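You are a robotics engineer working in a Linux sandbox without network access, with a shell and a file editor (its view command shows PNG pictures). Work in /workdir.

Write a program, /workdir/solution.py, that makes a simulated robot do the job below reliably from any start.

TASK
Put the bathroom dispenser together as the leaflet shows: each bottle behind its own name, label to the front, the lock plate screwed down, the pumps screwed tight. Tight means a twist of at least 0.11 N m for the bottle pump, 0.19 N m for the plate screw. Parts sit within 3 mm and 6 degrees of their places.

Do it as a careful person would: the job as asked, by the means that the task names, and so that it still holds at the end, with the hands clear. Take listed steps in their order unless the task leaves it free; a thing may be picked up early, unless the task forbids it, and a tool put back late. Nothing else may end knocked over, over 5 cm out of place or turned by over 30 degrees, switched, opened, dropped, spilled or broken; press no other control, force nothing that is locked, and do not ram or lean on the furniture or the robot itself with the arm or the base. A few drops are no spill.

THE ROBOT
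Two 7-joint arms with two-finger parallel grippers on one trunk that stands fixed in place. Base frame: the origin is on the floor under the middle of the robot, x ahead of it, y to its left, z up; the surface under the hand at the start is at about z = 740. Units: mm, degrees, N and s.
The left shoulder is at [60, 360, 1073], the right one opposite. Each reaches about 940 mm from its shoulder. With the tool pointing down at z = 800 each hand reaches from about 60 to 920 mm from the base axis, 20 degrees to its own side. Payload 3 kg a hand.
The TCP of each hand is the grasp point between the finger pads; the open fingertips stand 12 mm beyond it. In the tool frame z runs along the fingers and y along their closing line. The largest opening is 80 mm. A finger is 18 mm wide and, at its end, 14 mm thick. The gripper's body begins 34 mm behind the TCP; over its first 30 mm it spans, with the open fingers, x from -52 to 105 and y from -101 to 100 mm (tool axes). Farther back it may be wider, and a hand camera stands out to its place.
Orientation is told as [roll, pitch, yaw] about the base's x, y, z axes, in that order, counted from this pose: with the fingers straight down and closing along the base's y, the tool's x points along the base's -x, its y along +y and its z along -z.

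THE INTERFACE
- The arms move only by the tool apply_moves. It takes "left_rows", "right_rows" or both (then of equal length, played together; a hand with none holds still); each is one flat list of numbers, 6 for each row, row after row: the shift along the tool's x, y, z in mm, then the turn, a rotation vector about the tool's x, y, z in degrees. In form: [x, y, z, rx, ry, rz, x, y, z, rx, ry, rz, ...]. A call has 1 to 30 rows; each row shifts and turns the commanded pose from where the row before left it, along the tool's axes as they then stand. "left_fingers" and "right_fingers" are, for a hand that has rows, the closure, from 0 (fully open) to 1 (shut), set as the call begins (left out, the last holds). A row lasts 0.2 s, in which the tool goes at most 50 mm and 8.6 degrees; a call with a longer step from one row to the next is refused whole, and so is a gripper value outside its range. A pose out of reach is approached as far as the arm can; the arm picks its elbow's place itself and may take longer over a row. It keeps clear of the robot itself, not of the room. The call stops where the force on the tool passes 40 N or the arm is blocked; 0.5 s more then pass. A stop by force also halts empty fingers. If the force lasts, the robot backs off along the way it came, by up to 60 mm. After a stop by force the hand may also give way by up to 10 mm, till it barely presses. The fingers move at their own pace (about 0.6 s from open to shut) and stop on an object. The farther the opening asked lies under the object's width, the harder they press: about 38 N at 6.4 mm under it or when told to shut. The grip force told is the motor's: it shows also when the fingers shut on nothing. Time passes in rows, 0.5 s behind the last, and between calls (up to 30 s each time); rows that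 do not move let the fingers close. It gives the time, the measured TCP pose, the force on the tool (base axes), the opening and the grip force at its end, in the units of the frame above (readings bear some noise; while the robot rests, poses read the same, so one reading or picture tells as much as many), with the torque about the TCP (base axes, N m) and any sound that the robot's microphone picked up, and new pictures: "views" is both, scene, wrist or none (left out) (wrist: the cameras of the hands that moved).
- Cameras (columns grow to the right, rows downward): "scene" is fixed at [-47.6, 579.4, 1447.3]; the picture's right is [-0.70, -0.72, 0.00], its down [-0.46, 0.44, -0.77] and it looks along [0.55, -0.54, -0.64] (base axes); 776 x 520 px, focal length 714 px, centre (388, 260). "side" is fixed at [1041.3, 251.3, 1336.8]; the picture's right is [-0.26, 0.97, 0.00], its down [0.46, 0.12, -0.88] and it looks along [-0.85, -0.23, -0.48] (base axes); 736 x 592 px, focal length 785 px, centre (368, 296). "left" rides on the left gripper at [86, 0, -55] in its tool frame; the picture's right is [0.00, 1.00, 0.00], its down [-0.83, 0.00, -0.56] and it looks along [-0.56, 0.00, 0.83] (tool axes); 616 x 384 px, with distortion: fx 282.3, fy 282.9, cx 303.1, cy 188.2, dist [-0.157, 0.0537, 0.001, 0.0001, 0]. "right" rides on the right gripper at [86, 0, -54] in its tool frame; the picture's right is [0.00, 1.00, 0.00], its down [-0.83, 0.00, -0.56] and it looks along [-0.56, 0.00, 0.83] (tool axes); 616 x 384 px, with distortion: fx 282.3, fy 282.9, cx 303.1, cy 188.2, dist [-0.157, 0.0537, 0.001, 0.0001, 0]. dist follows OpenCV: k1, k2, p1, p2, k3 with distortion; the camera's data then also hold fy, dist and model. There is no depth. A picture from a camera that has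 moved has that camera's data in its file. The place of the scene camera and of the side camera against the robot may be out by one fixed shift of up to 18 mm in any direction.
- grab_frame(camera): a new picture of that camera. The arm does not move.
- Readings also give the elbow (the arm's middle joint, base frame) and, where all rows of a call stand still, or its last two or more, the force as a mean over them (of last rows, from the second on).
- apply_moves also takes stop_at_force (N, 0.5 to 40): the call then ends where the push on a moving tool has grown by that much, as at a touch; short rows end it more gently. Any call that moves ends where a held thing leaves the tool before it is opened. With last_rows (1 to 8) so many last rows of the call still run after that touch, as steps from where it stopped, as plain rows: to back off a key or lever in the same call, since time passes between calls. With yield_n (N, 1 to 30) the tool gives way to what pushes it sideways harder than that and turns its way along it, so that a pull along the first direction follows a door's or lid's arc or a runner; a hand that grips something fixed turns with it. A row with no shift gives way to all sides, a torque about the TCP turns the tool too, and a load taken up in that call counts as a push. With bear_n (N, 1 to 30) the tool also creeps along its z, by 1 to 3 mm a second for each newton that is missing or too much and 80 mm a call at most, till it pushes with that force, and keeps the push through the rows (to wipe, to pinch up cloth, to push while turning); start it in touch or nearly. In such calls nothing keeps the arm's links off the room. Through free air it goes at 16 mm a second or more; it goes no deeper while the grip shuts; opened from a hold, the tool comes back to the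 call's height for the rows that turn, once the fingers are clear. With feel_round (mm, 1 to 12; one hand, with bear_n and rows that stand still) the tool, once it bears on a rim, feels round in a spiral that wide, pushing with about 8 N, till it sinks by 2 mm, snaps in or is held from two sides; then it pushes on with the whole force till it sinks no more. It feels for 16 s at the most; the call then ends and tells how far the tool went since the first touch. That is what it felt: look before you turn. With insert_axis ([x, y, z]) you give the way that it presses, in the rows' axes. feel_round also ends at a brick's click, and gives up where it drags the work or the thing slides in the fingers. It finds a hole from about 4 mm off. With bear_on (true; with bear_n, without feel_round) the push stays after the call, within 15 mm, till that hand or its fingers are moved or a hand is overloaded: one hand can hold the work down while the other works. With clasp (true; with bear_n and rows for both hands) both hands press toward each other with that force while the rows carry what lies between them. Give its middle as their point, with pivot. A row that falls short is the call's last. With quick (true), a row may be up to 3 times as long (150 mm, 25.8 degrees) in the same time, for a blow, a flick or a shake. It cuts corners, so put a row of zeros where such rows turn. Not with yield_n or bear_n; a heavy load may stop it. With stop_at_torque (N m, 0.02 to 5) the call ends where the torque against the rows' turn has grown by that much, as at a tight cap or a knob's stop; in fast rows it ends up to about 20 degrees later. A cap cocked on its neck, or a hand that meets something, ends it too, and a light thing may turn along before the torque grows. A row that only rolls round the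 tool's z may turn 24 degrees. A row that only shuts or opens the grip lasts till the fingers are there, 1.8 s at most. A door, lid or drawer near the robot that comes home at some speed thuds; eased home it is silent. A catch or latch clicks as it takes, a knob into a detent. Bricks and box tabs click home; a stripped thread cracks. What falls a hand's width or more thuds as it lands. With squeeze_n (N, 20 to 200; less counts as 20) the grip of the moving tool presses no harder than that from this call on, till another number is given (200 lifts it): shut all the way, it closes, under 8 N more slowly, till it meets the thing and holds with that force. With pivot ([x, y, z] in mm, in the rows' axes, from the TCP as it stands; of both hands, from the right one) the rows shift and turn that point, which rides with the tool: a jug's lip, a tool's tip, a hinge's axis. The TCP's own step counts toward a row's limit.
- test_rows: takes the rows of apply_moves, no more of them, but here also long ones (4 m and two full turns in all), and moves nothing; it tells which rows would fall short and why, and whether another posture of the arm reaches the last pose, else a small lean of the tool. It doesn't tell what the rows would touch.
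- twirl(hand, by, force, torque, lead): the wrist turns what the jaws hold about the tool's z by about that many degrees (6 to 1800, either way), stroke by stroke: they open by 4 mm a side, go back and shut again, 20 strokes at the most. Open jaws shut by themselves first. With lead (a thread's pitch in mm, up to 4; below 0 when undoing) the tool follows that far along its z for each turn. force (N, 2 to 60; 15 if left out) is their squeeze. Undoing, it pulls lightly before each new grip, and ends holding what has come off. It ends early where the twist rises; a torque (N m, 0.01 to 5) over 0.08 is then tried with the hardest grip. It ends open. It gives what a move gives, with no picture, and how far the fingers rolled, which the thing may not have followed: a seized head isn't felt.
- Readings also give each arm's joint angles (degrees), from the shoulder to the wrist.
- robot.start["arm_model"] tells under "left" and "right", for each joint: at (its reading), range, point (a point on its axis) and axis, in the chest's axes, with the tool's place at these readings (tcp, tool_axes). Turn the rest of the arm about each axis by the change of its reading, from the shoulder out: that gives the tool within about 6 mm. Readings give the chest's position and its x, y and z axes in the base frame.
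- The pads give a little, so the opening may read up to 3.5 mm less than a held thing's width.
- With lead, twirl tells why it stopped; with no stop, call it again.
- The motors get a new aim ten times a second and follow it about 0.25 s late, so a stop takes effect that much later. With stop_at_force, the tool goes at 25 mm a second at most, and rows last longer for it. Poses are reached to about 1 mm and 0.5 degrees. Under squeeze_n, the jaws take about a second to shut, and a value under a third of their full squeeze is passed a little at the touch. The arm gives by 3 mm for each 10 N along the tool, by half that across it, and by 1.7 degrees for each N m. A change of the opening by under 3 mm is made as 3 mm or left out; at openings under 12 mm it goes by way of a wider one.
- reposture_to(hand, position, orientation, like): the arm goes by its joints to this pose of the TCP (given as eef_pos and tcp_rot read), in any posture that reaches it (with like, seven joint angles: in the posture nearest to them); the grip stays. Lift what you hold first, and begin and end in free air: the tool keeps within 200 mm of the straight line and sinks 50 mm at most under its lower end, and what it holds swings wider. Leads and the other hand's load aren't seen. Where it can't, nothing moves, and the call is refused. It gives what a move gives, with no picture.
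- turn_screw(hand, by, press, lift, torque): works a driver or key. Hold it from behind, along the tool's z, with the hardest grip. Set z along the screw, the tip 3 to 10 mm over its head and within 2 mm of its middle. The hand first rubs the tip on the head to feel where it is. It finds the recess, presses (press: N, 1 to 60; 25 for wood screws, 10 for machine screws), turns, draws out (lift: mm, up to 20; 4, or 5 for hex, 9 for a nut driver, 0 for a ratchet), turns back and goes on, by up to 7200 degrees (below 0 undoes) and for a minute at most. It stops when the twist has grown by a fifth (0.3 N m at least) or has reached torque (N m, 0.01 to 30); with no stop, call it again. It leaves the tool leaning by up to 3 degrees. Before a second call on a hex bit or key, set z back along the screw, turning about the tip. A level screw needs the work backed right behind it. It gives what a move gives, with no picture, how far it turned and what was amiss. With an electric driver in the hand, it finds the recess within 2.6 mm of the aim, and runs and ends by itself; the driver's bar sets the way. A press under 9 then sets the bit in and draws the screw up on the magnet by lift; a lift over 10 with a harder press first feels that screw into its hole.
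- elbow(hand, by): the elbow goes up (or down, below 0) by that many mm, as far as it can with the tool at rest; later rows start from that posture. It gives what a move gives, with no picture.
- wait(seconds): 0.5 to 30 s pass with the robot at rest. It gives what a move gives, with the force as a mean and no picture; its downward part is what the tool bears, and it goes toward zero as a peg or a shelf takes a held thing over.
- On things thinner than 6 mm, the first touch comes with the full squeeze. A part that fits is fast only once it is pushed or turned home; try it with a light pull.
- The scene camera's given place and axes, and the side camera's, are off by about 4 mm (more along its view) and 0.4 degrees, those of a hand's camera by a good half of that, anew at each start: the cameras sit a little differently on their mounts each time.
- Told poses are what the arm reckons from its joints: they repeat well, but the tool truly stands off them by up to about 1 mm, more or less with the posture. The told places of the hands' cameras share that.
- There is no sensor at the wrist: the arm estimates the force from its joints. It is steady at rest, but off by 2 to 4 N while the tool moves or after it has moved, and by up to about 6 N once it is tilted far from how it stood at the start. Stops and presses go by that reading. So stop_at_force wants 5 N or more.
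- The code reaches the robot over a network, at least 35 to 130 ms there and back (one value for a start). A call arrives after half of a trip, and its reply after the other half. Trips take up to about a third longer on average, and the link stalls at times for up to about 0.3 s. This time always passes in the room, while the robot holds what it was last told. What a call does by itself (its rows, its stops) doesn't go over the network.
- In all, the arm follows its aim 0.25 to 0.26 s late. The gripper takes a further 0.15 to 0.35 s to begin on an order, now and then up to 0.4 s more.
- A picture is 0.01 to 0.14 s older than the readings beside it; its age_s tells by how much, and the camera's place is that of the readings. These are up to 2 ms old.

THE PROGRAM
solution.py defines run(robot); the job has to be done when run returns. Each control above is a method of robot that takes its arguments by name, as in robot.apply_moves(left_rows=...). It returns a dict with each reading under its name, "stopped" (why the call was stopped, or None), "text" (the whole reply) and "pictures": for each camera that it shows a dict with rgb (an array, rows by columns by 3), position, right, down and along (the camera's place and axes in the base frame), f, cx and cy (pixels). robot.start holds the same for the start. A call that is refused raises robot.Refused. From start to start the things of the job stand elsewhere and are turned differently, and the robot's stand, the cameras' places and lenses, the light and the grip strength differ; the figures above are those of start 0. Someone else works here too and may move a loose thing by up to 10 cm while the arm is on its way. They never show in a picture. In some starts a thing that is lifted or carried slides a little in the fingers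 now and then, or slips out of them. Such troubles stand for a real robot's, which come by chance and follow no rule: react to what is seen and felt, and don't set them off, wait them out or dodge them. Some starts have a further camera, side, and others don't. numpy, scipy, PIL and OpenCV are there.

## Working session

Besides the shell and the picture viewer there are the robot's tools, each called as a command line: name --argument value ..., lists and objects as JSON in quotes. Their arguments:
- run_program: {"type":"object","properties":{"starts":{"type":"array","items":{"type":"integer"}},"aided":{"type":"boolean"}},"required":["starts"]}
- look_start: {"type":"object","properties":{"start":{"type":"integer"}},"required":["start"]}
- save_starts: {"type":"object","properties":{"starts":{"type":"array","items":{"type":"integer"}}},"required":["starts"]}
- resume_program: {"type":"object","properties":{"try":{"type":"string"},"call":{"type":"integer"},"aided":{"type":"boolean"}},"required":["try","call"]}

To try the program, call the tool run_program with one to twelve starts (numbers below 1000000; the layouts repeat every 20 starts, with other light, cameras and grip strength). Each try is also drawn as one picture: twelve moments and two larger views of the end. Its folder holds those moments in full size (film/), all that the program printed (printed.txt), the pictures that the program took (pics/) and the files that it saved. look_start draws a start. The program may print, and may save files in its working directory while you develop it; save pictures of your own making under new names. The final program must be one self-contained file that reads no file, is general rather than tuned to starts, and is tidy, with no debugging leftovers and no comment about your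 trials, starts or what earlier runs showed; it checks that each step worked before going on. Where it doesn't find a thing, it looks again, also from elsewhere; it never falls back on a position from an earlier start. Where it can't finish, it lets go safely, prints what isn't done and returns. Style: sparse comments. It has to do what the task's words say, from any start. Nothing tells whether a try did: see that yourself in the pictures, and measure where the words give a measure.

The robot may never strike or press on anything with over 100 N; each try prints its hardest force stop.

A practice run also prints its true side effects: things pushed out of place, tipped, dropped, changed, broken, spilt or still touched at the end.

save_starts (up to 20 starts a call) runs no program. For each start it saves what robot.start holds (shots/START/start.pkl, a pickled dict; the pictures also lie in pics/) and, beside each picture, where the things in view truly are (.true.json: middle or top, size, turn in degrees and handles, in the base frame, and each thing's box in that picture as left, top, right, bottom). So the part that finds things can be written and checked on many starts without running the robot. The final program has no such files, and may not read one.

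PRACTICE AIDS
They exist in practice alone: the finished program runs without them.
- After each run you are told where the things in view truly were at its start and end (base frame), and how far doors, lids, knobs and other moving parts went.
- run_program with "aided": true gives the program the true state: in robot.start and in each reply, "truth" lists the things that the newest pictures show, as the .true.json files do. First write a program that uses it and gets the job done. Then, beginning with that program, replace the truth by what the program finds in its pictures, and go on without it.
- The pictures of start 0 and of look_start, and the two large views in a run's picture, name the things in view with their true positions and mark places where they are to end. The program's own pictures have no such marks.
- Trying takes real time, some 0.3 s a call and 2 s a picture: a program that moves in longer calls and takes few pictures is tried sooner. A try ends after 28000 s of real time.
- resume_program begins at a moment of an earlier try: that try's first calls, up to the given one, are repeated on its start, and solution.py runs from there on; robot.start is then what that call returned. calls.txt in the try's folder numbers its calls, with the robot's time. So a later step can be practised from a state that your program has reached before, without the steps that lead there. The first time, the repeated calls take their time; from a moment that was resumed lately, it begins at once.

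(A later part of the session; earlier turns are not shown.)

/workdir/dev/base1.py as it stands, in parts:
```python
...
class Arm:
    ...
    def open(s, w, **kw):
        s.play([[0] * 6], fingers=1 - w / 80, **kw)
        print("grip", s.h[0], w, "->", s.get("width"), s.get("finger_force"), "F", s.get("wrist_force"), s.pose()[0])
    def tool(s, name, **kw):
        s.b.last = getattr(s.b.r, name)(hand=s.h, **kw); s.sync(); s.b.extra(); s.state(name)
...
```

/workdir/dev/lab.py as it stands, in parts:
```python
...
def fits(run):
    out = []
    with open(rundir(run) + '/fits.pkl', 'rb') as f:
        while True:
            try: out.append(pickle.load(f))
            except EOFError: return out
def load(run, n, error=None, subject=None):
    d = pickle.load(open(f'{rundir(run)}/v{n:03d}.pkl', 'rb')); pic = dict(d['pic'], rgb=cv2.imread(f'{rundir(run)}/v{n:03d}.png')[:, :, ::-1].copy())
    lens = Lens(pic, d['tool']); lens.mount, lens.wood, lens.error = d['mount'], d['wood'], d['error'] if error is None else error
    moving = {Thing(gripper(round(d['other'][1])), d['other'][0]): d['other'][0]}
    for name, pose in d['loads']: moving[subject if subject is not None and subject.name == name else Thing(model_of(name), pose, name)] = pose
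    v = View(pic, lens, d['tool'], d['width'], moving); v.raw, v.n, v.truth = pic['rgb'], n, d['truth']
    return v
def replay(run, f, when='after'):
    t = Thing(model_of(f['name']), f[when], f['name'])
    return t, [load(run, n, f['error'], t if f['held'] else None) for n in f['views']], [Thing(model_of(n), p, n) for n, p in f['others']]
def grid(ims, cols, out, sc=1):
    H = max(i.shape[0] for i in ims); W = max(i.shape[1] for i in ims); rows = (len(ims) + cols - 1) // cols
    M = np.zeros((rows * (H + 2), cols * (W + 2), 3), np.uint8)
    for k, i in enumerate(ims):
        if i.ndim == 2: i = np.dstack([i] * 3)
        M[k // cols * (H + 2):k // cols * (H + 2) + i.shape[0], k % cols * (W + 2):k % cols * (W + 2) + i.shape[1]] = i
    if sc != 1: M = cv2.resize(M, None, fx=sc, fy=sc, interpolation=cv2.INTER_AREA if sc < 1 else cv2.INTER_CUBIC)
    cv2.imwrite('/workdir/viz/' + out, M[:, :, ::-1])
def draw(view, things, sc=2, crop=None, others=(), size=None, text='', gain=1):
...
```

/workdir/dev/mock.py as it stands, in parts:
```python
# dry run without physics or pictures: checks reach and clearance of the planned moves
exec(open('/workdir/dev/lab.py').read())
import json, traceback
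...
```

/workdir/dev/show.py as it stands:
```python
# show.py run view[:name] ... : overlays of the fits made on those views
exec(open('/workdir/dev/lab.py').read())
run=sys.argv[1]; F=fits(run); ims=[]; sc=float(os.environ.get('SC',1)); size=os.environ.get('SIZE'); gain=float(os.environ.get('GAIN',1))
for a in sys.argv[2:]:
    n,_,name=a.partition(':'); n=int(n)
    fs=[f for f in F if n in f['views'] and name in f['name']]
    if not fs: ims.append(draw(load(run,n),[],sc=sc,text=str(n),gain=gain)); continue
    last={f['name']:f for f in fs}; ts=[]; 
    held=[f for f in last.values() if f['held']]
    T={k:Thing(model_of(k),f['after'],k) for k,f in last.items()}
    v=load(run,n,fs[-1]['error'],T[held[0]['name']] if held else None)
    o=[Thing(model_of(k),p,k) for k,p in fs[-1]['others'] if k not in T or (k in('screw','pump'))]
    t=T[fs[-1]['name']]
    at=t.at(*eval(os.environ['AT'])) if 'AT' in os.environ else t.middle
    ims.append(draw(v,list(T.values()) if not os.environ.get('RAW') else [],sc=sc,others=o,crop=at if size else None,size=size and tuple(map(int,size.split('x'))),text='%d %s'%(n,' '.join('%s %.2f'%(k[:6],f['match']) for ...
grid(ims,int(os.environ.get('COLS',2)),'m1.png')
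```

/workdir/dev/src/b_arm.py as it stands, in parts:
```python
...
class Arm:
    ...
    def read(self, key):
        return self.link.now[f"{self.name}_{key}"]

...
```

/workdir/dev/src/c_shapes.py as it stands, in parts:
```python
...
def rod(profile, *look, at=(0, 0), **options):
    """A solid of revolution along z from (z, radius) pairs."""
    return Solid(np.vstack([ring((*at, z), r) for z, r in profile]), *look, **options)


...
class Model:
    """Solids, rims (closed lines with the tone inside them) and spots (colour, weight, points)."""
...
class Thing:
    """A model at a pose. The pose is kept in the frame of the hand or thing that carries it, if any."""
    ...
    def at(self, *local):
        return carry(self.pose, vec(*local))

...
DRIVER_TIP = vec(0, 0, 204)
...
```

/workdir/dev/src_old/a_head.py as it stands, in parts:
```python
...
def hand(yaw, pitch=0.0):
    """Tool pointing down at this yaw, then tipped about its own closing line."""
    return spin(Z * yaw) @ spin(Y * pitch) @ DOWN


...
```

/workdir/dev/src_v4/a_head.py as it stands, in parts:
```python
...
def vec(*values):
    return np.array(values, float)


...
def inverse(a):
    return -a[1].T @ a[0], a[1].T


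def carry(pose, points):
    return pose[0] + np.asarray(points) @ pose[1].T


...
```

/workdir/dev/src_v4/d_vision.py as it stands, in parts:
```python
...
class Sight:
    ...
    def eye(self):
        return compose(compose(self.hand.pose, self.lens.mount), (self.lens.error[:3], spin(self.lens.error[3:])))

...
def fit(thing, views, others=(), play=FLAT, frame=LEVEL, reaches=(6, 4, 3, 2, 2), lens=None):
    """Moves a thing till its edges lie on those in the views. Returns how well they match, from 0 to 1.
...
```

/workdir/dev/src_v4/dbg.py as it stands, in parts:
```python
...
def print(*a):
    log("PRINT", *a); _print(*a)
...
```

```bash
cd /workdir; cat > dev/t13.py <<'EOF'
exec(open('/workdir/dev/lab.py').read())
run=sys.argv[1]; F=fits(run); ims=[]
for n in map(int,sys.argv[2:]):
    fs=[f for f in F if n in f['views'] and 'driver' in f['name']]
    t,vs,o=replay(run,fs[0]); v=vs[0]
    a=draw(v,[],sc=5,crop=t.at(0,0,170),size=(150,420)); b=draw(v,[t],sc=5,crop=t.at(0,0,170),size=(150,420),text=str(n))
    ims+=[a,b]
grid(ims,8,'m1.png')
EOF
python3 dev/t13.py 029_start26 71 72 73 74 75 77 80 82; SC=1.5 COLS=1 GAIN=1.3 python3 - <<'EOF'
exec(open('/workdir/dev/lab.py').read())
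run='029_start26'; F=fits(run); ims=[]
for n in (72,82):
    fs=[f for f in F if n in f['views'] and 'driver' in f['name']]
    t,vs,o=replay(run,fs[0]); ims.append(draw(vs[0],[t],sc=2.4,crop=t.at(0,0,75),size=(560,700),gain=1.4))
grid(ims,2,'m2.png')
EOF
```

```text
(no output)
```

View /workdir/viz/m1.png

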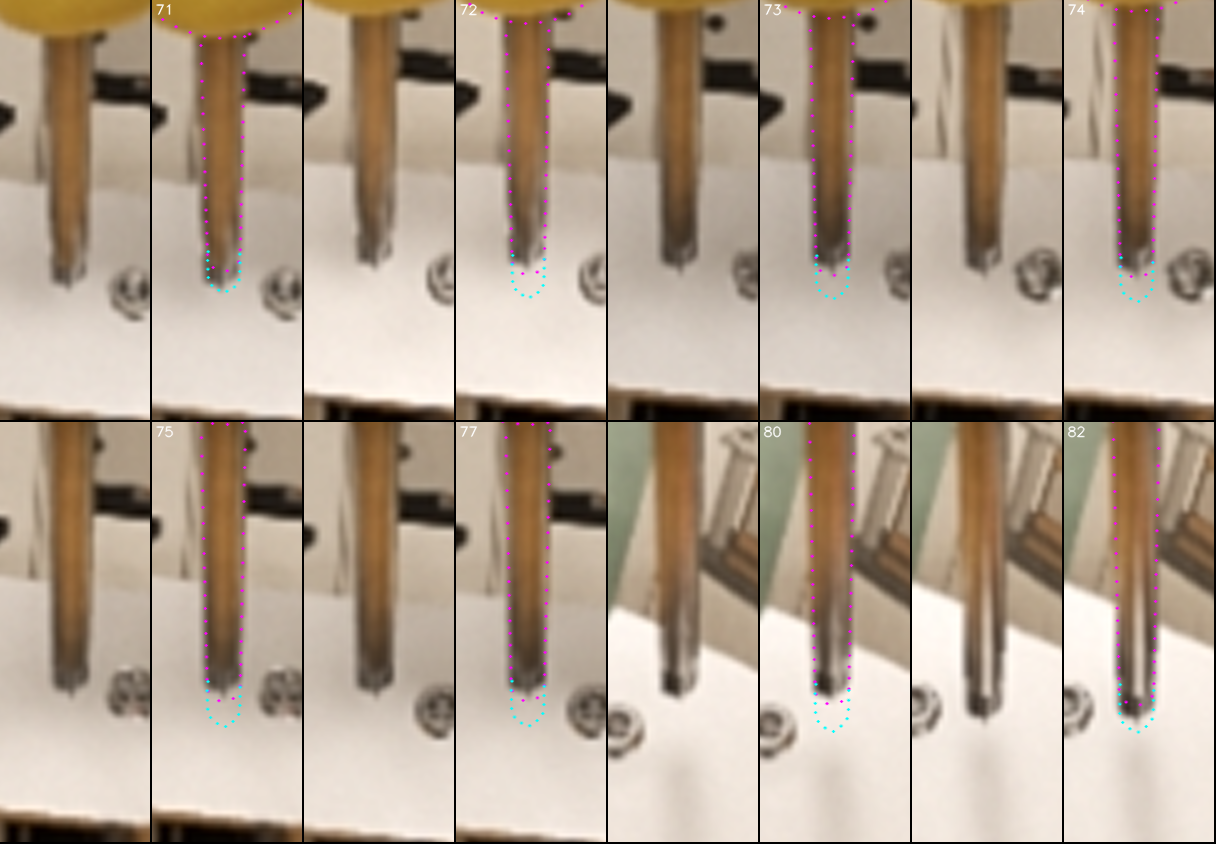

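View /workdir/viz/m2.png

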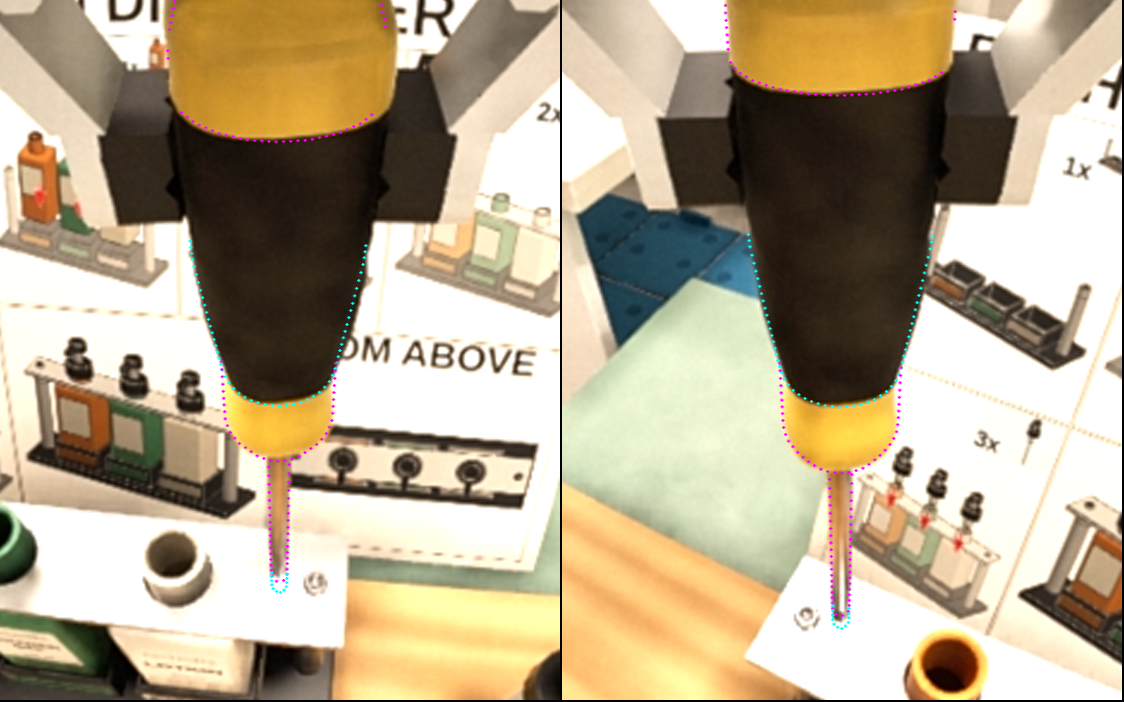

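```bash
cd /workdir; cat > dev/t14.py <<'EOF'
exec(open('/workdir/dev/lab.py').read())
run='029_start26'; F=fits(run); ims=[]
BIT = Model([rod([(-40, 2.7), (-8, 2.7), (0, 0.3)], tone=-1)])
for n in (71,72,73,74,75,76,77,78,79,80,81,82,83):
    fs=[f for f in F if n in f['views'] and 'driver' in f['name']]
    t,vs,o=replay(run,fs[0]); v=vs[0]; tool=v.hand.pose; v.moving.clear()
    tip=carry(inverse(tool),t.at(*DRIVER_TIP)); eye=carry(inverse(tool),v.eye[0])
    L=179.9; z=np.sqrt(L*L-tip[0]**2); tip=eye+(tip-eye)*(z-eye[2])/(tip[2]-eye[2]); out=[]
    for dx in (-4,0,-7):
        b=Thing(BIT,(carry(tool,tip+X*dx),t.R)); m=fit(b,[v],(),vec(4,2,0,0,0,0),tool[1]); out+=[carry(inverse(tool),b.p),round(m,2)]
        if dx==-4: ims.append(draw(v,[b],sc=8,crop=b.p,size=(150,260),text=str(n)))
    print(n,tip,*out)
grid(ims,7,'m1.png')
EOF
python3 dev/t14.py
```

```text
71 [ -1.98   0.87 179.9 ] [ -2.07   1.36 179.9 ] 0.88 [ -1.93   1.35 179.9 ] 0.88 [ -7.32   0.85 179.9 ] 0.59
72 [  2.92   1.16 179.88] [ -1.45   1.41 179.88] 0.84 [ -1.26   1.44 179.88] 0.84 [ -1.44   1.4  179.88] 0.84
73 [  5.16   1.51 179.84] [  0.62   1.62 179.84] 0.9 [  1.22   1.66 179.84] 0.84 [  0.61   1.62 179.84] 0.84
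74 [  8.43   1.44 179.72] [  4.16   1.67 179.72] 0.95 [  4.54   1.64 179.72] 0.95 [  1.33   1.89 179.72] 0.7
75 [ 12.59   1.43 179.48] [  7.87   1.57 179.48] 0.9 [  7.99   1.59 179.48] 0.9 [  7.78   1.61 179.48] 0.9
76 [ 12.92   1.53 179.46] [  8.14   1.82 179.46] 0.95 [  8.67   1.79 179.46] 0.84 [  8.15   1.81 179.46] 0.95
77 [ 12.83   1.61 179.45] [  8.3    1.79 179.45] 0.95 [  8.46   1.77 179.45] 0.95 [  8.1    1.83 179.45] 0.95
78 [ 16.71   1.76 179.13] [ 13.18   1.9  179.13] 0.9 [ 13.33   1.88 179.13] 0.85 [ 12.63   1.82 179.13] 0.9
79 [ 19.72   1.22 178.82] [ 16.13   1.25 178.82] 0.8 [ 16.26   1.27 178.82] 0.8 [ 15.68   1.18 178.82] 0.8
80 [ 20.37   1.06 178.75] [ 16.19   1.09 178.75] 0.85 [ 16.38   1.1  178.75] 0.8 [ 15.83   1.05 178.75] 0.85
81 [ 20.12   0.94 178.7 ] [ 18.81   1.04 178.7 ] 0.85 [ 18.9   1.  178.7] 0.85 [ 18.52   1.03 178.7 ] 0.85
82 [ 23.12   0.62 178.32] [ 21.98   0.69 178.32] 0.9 [ 22.28   0.67 178.32] 0.9 [ 19.36   0.28 178.32] 0.71
83 [ 25.8    0.39 177.94] [ 24.47   0.47 177.94] 0.9 [ 24.97   0.44 177.94] 0.9 [ 24.49   0.4  177.94] 0.9
```

View /workdir/viz/m1.png

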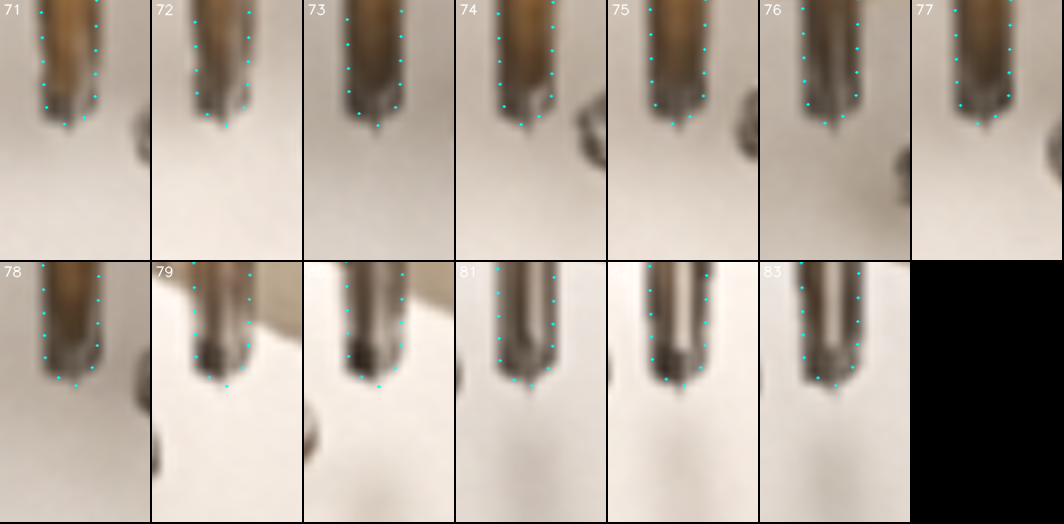

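```bash
cd /workdir; sed -i 's/^BIT = .*/BIT = Model([rod([(-40, 2.7), (-12, 2.7)], tone=-1), rod([(-12, 2.7), (-8, 2.7), (-2, 0.3)], tone=-1)])/; s/for dx in (-4,0,-7)/for dx in (-4,-1.5,-5.5)/' dev/t14.py; python3 dev/t14.py; grep -E "=====|PRINT|begin|stroke|open|lower ->|close_on|fit pump|>>" runs/029_start26/log.txt | awk '$1>880' | cut -c1-150 | head -60
```

```text
71 [ -1.98   0.87 179.9 ] [ -1.84   1.42 179.9 ] 0.88 [ -1.76   1.44 179.9 ] 0.88 [ -1.84   1.41 179.9 ] 0.88
72 [  2.92   1.16 179.88] [ -1.33   1.37 179.88] 0.83 [ -1.18   1.33 179.88] 0.83 [ -1.27   1.35 179.88] 0.83
73 [  5.16   1.51 179.84] [  1.16   1.6  179.84] 0.89 [  1.19   1.63 179.84] 0.95 [  1.1    1.64 179.84] 0.89
74 [  8.43   1.44 179.72] [  4.87   1.66 179.72] 0.89 [  4.9    1.68 179.72] 0.89 [  4.82   1.64 179.72] 0.89
75 [ 12.59   1.43 179.48] [  8.19   1.62 179.48] 0.89 [  8.25   1.66 179.48] 0.89 [  8.07   1.61 179.48] 0.89
76 [ 12.92   1.53 179.46] [  8.56   1.8  179.46] 0.94 [  8.6    1.8  179.46] 0.94 [  8.55   1.78 179.46] 0.94
77 [ 12.83   1.61 179.45] [  8.63   1.76 179.45] 0.95 [  8.68   1.76 179.45] 0.94 [  8.61   1.76 179.45] 0.95
78 [ 16.71   1.76 179.13] [ 13.35   1.95 179.13] 0.89 [ 13.37   1.95 179.13] 0.89 [ 13.26   1.93 179.13] 0.89
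79 [ 19.72   1.22 178.82] [ 16.1    1.26 178.82] 0.79 [ 16.2    1.29 178.82] 0.79 [ 16.07   1.26 178.82] 0.79
80 [ 20.37   1.06 178.75] [ 16.16   1.16 178.75] 0.84 [ 16.22   1.16 178.75] 0.84 [ 16.13   1.14 178.75] 0.84
81 [ 20.12   0.94 178.7 ] [ 18.86   1.07 178.7 ] 0.84 [ 18.93   1.08 178.7 ] 0.84 [ 18.87   1.07 178.7 ] 0.84
82 [ 23.12   0.62 178.32] [ 22.41   0.72 178.32] 0.89 [ 22.45   0.73 178.32] 0.89 [ 22.37   0.73 178.32] 0.89
83 [ 25.8    0.39 177.94] [ 25.12   0.54 177.94] 0.89 [ 25.16   0.52 177.94] 0.89 [ 25.08   0.48 177.94] 0.84
 ===== tighten the right screw call 256
 882 ===== put the screwdriver back call 398
 901   close_on -> None r [ 493.4  -77.3 1015.5] [-22.9, -65.8, 140.5] F [2.0, 2.3, 3.1] Tz 0.23 w 26.5
 923   lower -> -1.3 r [378.   -0.9 765.7] [-0.4, -18.9, 90.3] F [0.7, 1.6, 5.0] Tz 0.07 w 26.5
 935 ===== put a pump on the lotion bottle call 425
 943   fit pump       m1.00 v89 [ 537.9 -175.6  863.1] yaw -0.4 tilt 0.0 d [-0.6 -0.3  0. ] 0.2  | err   0.4  -0.5   0.6 tyaw 0 tilt 0
 945   fit pump       m1.00 v90 [ 538.3 -175.3  863.1] yaw -0.4 tilt 0.0 d [0.4 0.3 0. ] 0.0  | err   0.8  -0.2   0.6 tyaw 0 tilt 0
 950   fit pump       m0.77 v91 [ 538.5 -175.2  863.1] yaw 7.8 tilt 0.0 d [0.2 0.  0. ] 8.2  | err   1.0  -1.1   0.6 tyaw 0 tilt 0
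 951   fit pump       m0.82 v92 [ 538.3 -175.4  863.1] yaw 13.5 tilt 0.0 d [-0.1 -0.1  0. ] 5.7  | err   1.0  -1.9   0.6 tyaw 0 tilt 0
 956   close_on -> None r [ 538.1 -175.3  863.5] [-0.1, 0.0, 13.5] F [0.5, 1.2, 0.5] Tz -0.05 w 31.7
 963   fit pump       m0.62 v93 [ 564.3  -20.8 1027.3] yaw -0.3 tilt 0.5 d [-0.8 -0.1  1.3] 0.5 HELD | err   0.0  -2.0   1.7 tyaw -14 tilt 0
 965   fit pump       m0.62 v94 [ 564.7  -20.6 1015.7] yaw 0.8 tilt 0.5 d [-1.5  0.   1.7] 0.3 HELD | err  -1.4  -1.7   3.1 tyaw -13 tilt 0
 973    >> stopped in row 21 (right hand): the force on the tool changed by as much as was asked; the commanded pose now lies on the row's li
 973   lower -> 8.9 r [568.5 -20.6 911.9] [0.0, 0.8, 0.3] F [2.0, -0.2, 2.5] Tz 0.01 w 31.7
 976    >> the right tool went since the first touch: [-1.6, -0.3, -6.3]
 976    >> stopped in row 2 (right hand): it sank and bears again, or is held from two sides; the commanded pose is now the measured one
 978    >> stopped in row 4 (right hand): the force on the tool changed by as much as was asked; the commanded pose now lies on the row's lin
 978   lower -> 2.6 r [567.  -20.5 905.6] [0.1, 0.7, 0.3] F [0.6, -0.4, 3.1] Tz -0.01 w 31.7
 995    >> the right tool went since the first touch: [0.1, -0.5, -0.2]
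 996    >> stopped in row 4 (right hand): the force on the tool changed by as much as was asked; the commanded pose now lies on the row's lin
 996   lower -> 2.5 r [566.8 -20.7 905.5] [-0.6, 0.3, 0.5] F [2.8, 0.1, 3.0] Tz 0.01 w 31.7
 996 PRINT Trying again: the pump stays 3 mm above its place.
1002 ===== put a pump on the lotion bottle call 458
1004   fit pump       m0.62 v95 [ 566.4  -21.2 1025.9] yaw 0.0 tilt 1.5 d [ 0.7  0.1 -0.8] 1.1 HELD | err  -0.2  -1.7   2.2 tyaw -14 tilt 1
1006   fit pump       m0.65 v96 [ 564.7  -21.6 1013.7] yaw 0.1 tilt 0.7 d [ 0.4 -0.  -0.5] 0.6 HELD | err  -0.1  -1.3   1.3 tyaw -14 tilt 1
1014    >> stopped in row 5 (right hand): the force on the tool changed by as much as was asked; the commanded pose now lies on the row's lin
1014   lower -> 1.1 r [565.6 -22.2 905.3] [-0.3, 1.1, -0.6] F [0.5, 0.5, 3.7] Tz 0.07 w 31.7
1017 ===== tighten the pump on the lotion bottle call 469
1023   fit pump       m0.58 v97 [565.3 -22.1 906.7] yaw 3.2 tilt 0.2 d [ 0.6  0.1 -0. ] 3.7  | err   0.9  -2.4   1.2 tyaw -14 tilt 0
1031 begin r [566.  -21.9 907.4] [-0.2, -0.2, 179.8] F [-0.3, -2.9, 5.3] Tz 0.13 w 31.7
1035 stroke 1.2 r [565.4 -21.9 906.2] [-0.3, 0.3, -0.3] F [-0.4, 0.3, 3.8] Tz 0.09 w 31.7
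1037 open r [565.9 -22.3 906.2] [0.0, 0.0, -0.1] F [1.7, 0.5, 3.2] Tz 0.06 w 49.7
1048 begin r [565.5 -21.8 905.5] [-0.3, -0.2, 179.9] F [1.2, 0.4, 4.9] Tz 0.06 w 31.7
1052 stroke 1.4 r [565.6 -22.  904.1] [-0.1, 0.1, 0.0] F [-0.6, 0.2, 3.9] Tz 0.12 w 31.7
1054 open r [565.3 -22.2 903.1] [-0.1, 0.1, 0.0] F [0.6, 0.4, 1.6] Tz 0.09 w 49.7
1063 begin r [565.5 -22.5 904.3] [0.0, 0.1, 180.0] F [1.2, -0.9, 3.7] Tz 0.12 w 31.7
1067 stroke 1.0 r [565.  -22.  903.3] [0.2, 0.0, 0.1] F [-0.1, 0.9, 3.2] Tz 0.02 w 31.7
1069 open r [565.  -22.  903.3] [0.2, 0.0, 0.1] F [0.0, 0.9, 2.8] Tz 0.04 w 49.7
1078 begin r [565.7 -22.3 901.7] [-0.1, 0.1, 180.0] F [0.4, 0.1, 4.1] Tz 0.18 w 31.7
1082 stroke 1.4 r [565.5 -22.4 900.3] [0.2, -0.1, -25.1] F [1.3, -0.1, 4.3] Tz 0.14 w 32.0
1085 open r [565.8 -22.3 899.3] [0.2, -0.1, -25.1] F [1.6, -0.4, 1.3] Tz 0.02 w 49.9
1089   fit pump       m0.56 v98 [564.1 -21.7 900.7] yaw -1.2 tilt 0.2 d [-1.2  0.4 -0. ] 4.4  | err  -0.3  -1.5   1.2 tyaw -17 tilt 0
1089 ===== put a pump on the shower gel bottle call 519
1092   fit pump       m0.64 v99 [ 408.8 -155.5  863.1] yaw 15.6 tilt 0.0 d [ 0.4 -0.4  0. ] 3.4  | err   1.5  -2.3   0.6 tyaw 0 tilt 0
1093   fit pump       m0.70 v100 [ 408.4 -155.3  863.1] yaw 15.1 tilt 0.0 d [-0.4  0.2  0. ] 0.5  | err   1.1  -2.0   0.6 tyaw 0 tilt 0
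1096   fit pump       m0.95 v101 [ 407.9 -155.4  863.1] yaw 21.9 tilt 0.0 d [-0.4 -0.1  0. ] 6.8  | err   0.9  -2.8   0.6 tyaw 0 tilt 0
1098   fit pump       m0.70 v102 [ 408.2 -155.   863.1] yaw 31.0 tilt 0.0 d [0.2 0.4 0. ] 9.0  | err   1.6  -3.4   0.6 tyaw 0 tilt 0
1103   close_on -> None r [ 408.  -155.3  863.7] [0.0, -0.2, 30.8] F [0.4, 0.5, 0.8] Tz 0.02 w 32.2
1110   fit pump       m0.63 v103 [ 567.    50.3 1056.8] yaw -0.0 tilt 0.1 d [ 3.  -0.1 -2.7] 0.4 HELD | err   2.4  -3.7  -2.7 tyaw -31 tilt 0
1114   fit pump       m0.73 v104 [ 563.9   47.8 1017.7] yaw 0.0 tilt 0.4 d [-2.8 -0.1  3.2] 0.6 HELD | err  -0.3  -4.2   0.2 tyaw -31 tilt 0
1123    >> stopped in row 4 (right hand): the force on the tool changed by as much as was asked; the commanded pose now lies on the row's lin
1123   lower -> 0.3 r [566.   47.7 906. ] [-0.3, 0.3, -0.5] F [0.2, 0.5, 1.7] Tz 0.15 w 32.2
1126 ===== tighten the pump on the shower gel bottle call 547
1133   fit pump       m0.63 v105 [568.2  47.6 905.9] yaw -4.5 tilt 0.1 d [ 1.8  0.1 -0. ] 4.0  | err   1.7  -2.9   0.4 tyaw -31 tilt 0
1138 begin r [568.   47.9 906.1] [0.2, 0.0, -180.0] F [0.0, 0.5, 5.0] Tz 0.02 w 32.2
1142 stroke 1.1 r [566.2  48.5 905. ] [0.0, 0.1, -0.3] F [-1.4, 1.8, 3.1] Tz -0.05 w 32.2
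1145 open r [567.5  47.6 904.2] [0.0, 0.1, -0.3] F [2.2, 0.3, 3.0] Tz -0.02 w 50.2
1156 begin r [567.9  47.3 904.3] [0.2, -0.2, 179.9] F [1.5, 0.9, 4.8] Tz 0.14 w 32.2
1160 stroke 1.1 r [566.2  48.8 903.2] [0.3, 0.4, -0.2] F [-0.6, 0.1, 3.2] Tz 0.09 w 32.2
1162 open r [568.3  47.6 902.5] [-0.2, 0.3, 0.3] F [1.0, 0.4, 3.5] Tz 0.11 w 50.2
```

```bash
cd /workdir; AT="(0,0,-5)" SC=2.5 SIZE=310x330 COLS=4 GAIN=1.8 python3 dev/show.py 029_start26 89:pump 91:pump 92:pump 99:pump 101:pump 102:pump 93:pump 97:pump 2>&1 | tail -3; python3 - <<'EOF'
import json,glob
for n in range(20):
    T={}
    for f in glob.glob(f'/workdir/shots/{n}/pics/*.true.json'):
        J=json.load(open(f))
        for t in (J if isinstance(J,list) else J['things']):
            if 'pump' in t['name']: T[tuple(t['centre'])]=(t['yaw'],t['tilt'])
    print(n,list(T.values()),end='; ')
EOF
```

```text
0 [(-90.0, 0), (63.0, 90), (-65.0, 90)]; 1 [(-90.0, 0), (-90.0, 0), (-90.0, 0)]; 2 [(-90.0, 0), (-90.0, 0), (-90.0, 0)]; 3 [(-90.0, 0), (-90.0, 0), (-90.0, 0)]; 4 [(-90.0, 0), (-79.0, 90), (-90.0, 0)]; 5 [(-90.0, 0), (-90.0, 0), (-90.0, 0)]; 6 [(-90.0, 0), (-90.0, 0), (-90.0, 0)]; 7 [(-90.0, 0), (59.0, 90), (-90.0, 0)]; 8 [(-90.0, 0), (-166.0, 90), (-90.0, 0)]; 9 [(-90.0, 0), (-90.0, 0), (-90.0, 0)]; 10 [(-90.0, 0), (-94.0, 90), (-90.0, 0)]; 11 [(-90.0, 0), (90.0, 90), (-90.0, 0)]; 12 [(-90.0, 0), (-105.0, 90), (-90.0, 0)]; 13 [(-90.0, 0), (-75.0, 90), (-90.0, 0)]; 14 [(-90.0, 0), (-90.0, 0), (-90.0, 0)]; 15 [(-90.0, 0), (-90.0, 0), (-90.0, 0)]; 16 [(-90.0, 0), (-90.0, 0), (-90.0, 0)]; 17 [(-90.0, 0), (-90.0, 0), (-90.0, 0)]; 18 [(-90.0, 0), (108.0, 90), (-90.0, 0)]; 19 [(-90.0, 0), (84.0, 90), (-90.0, 0)]; 
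```

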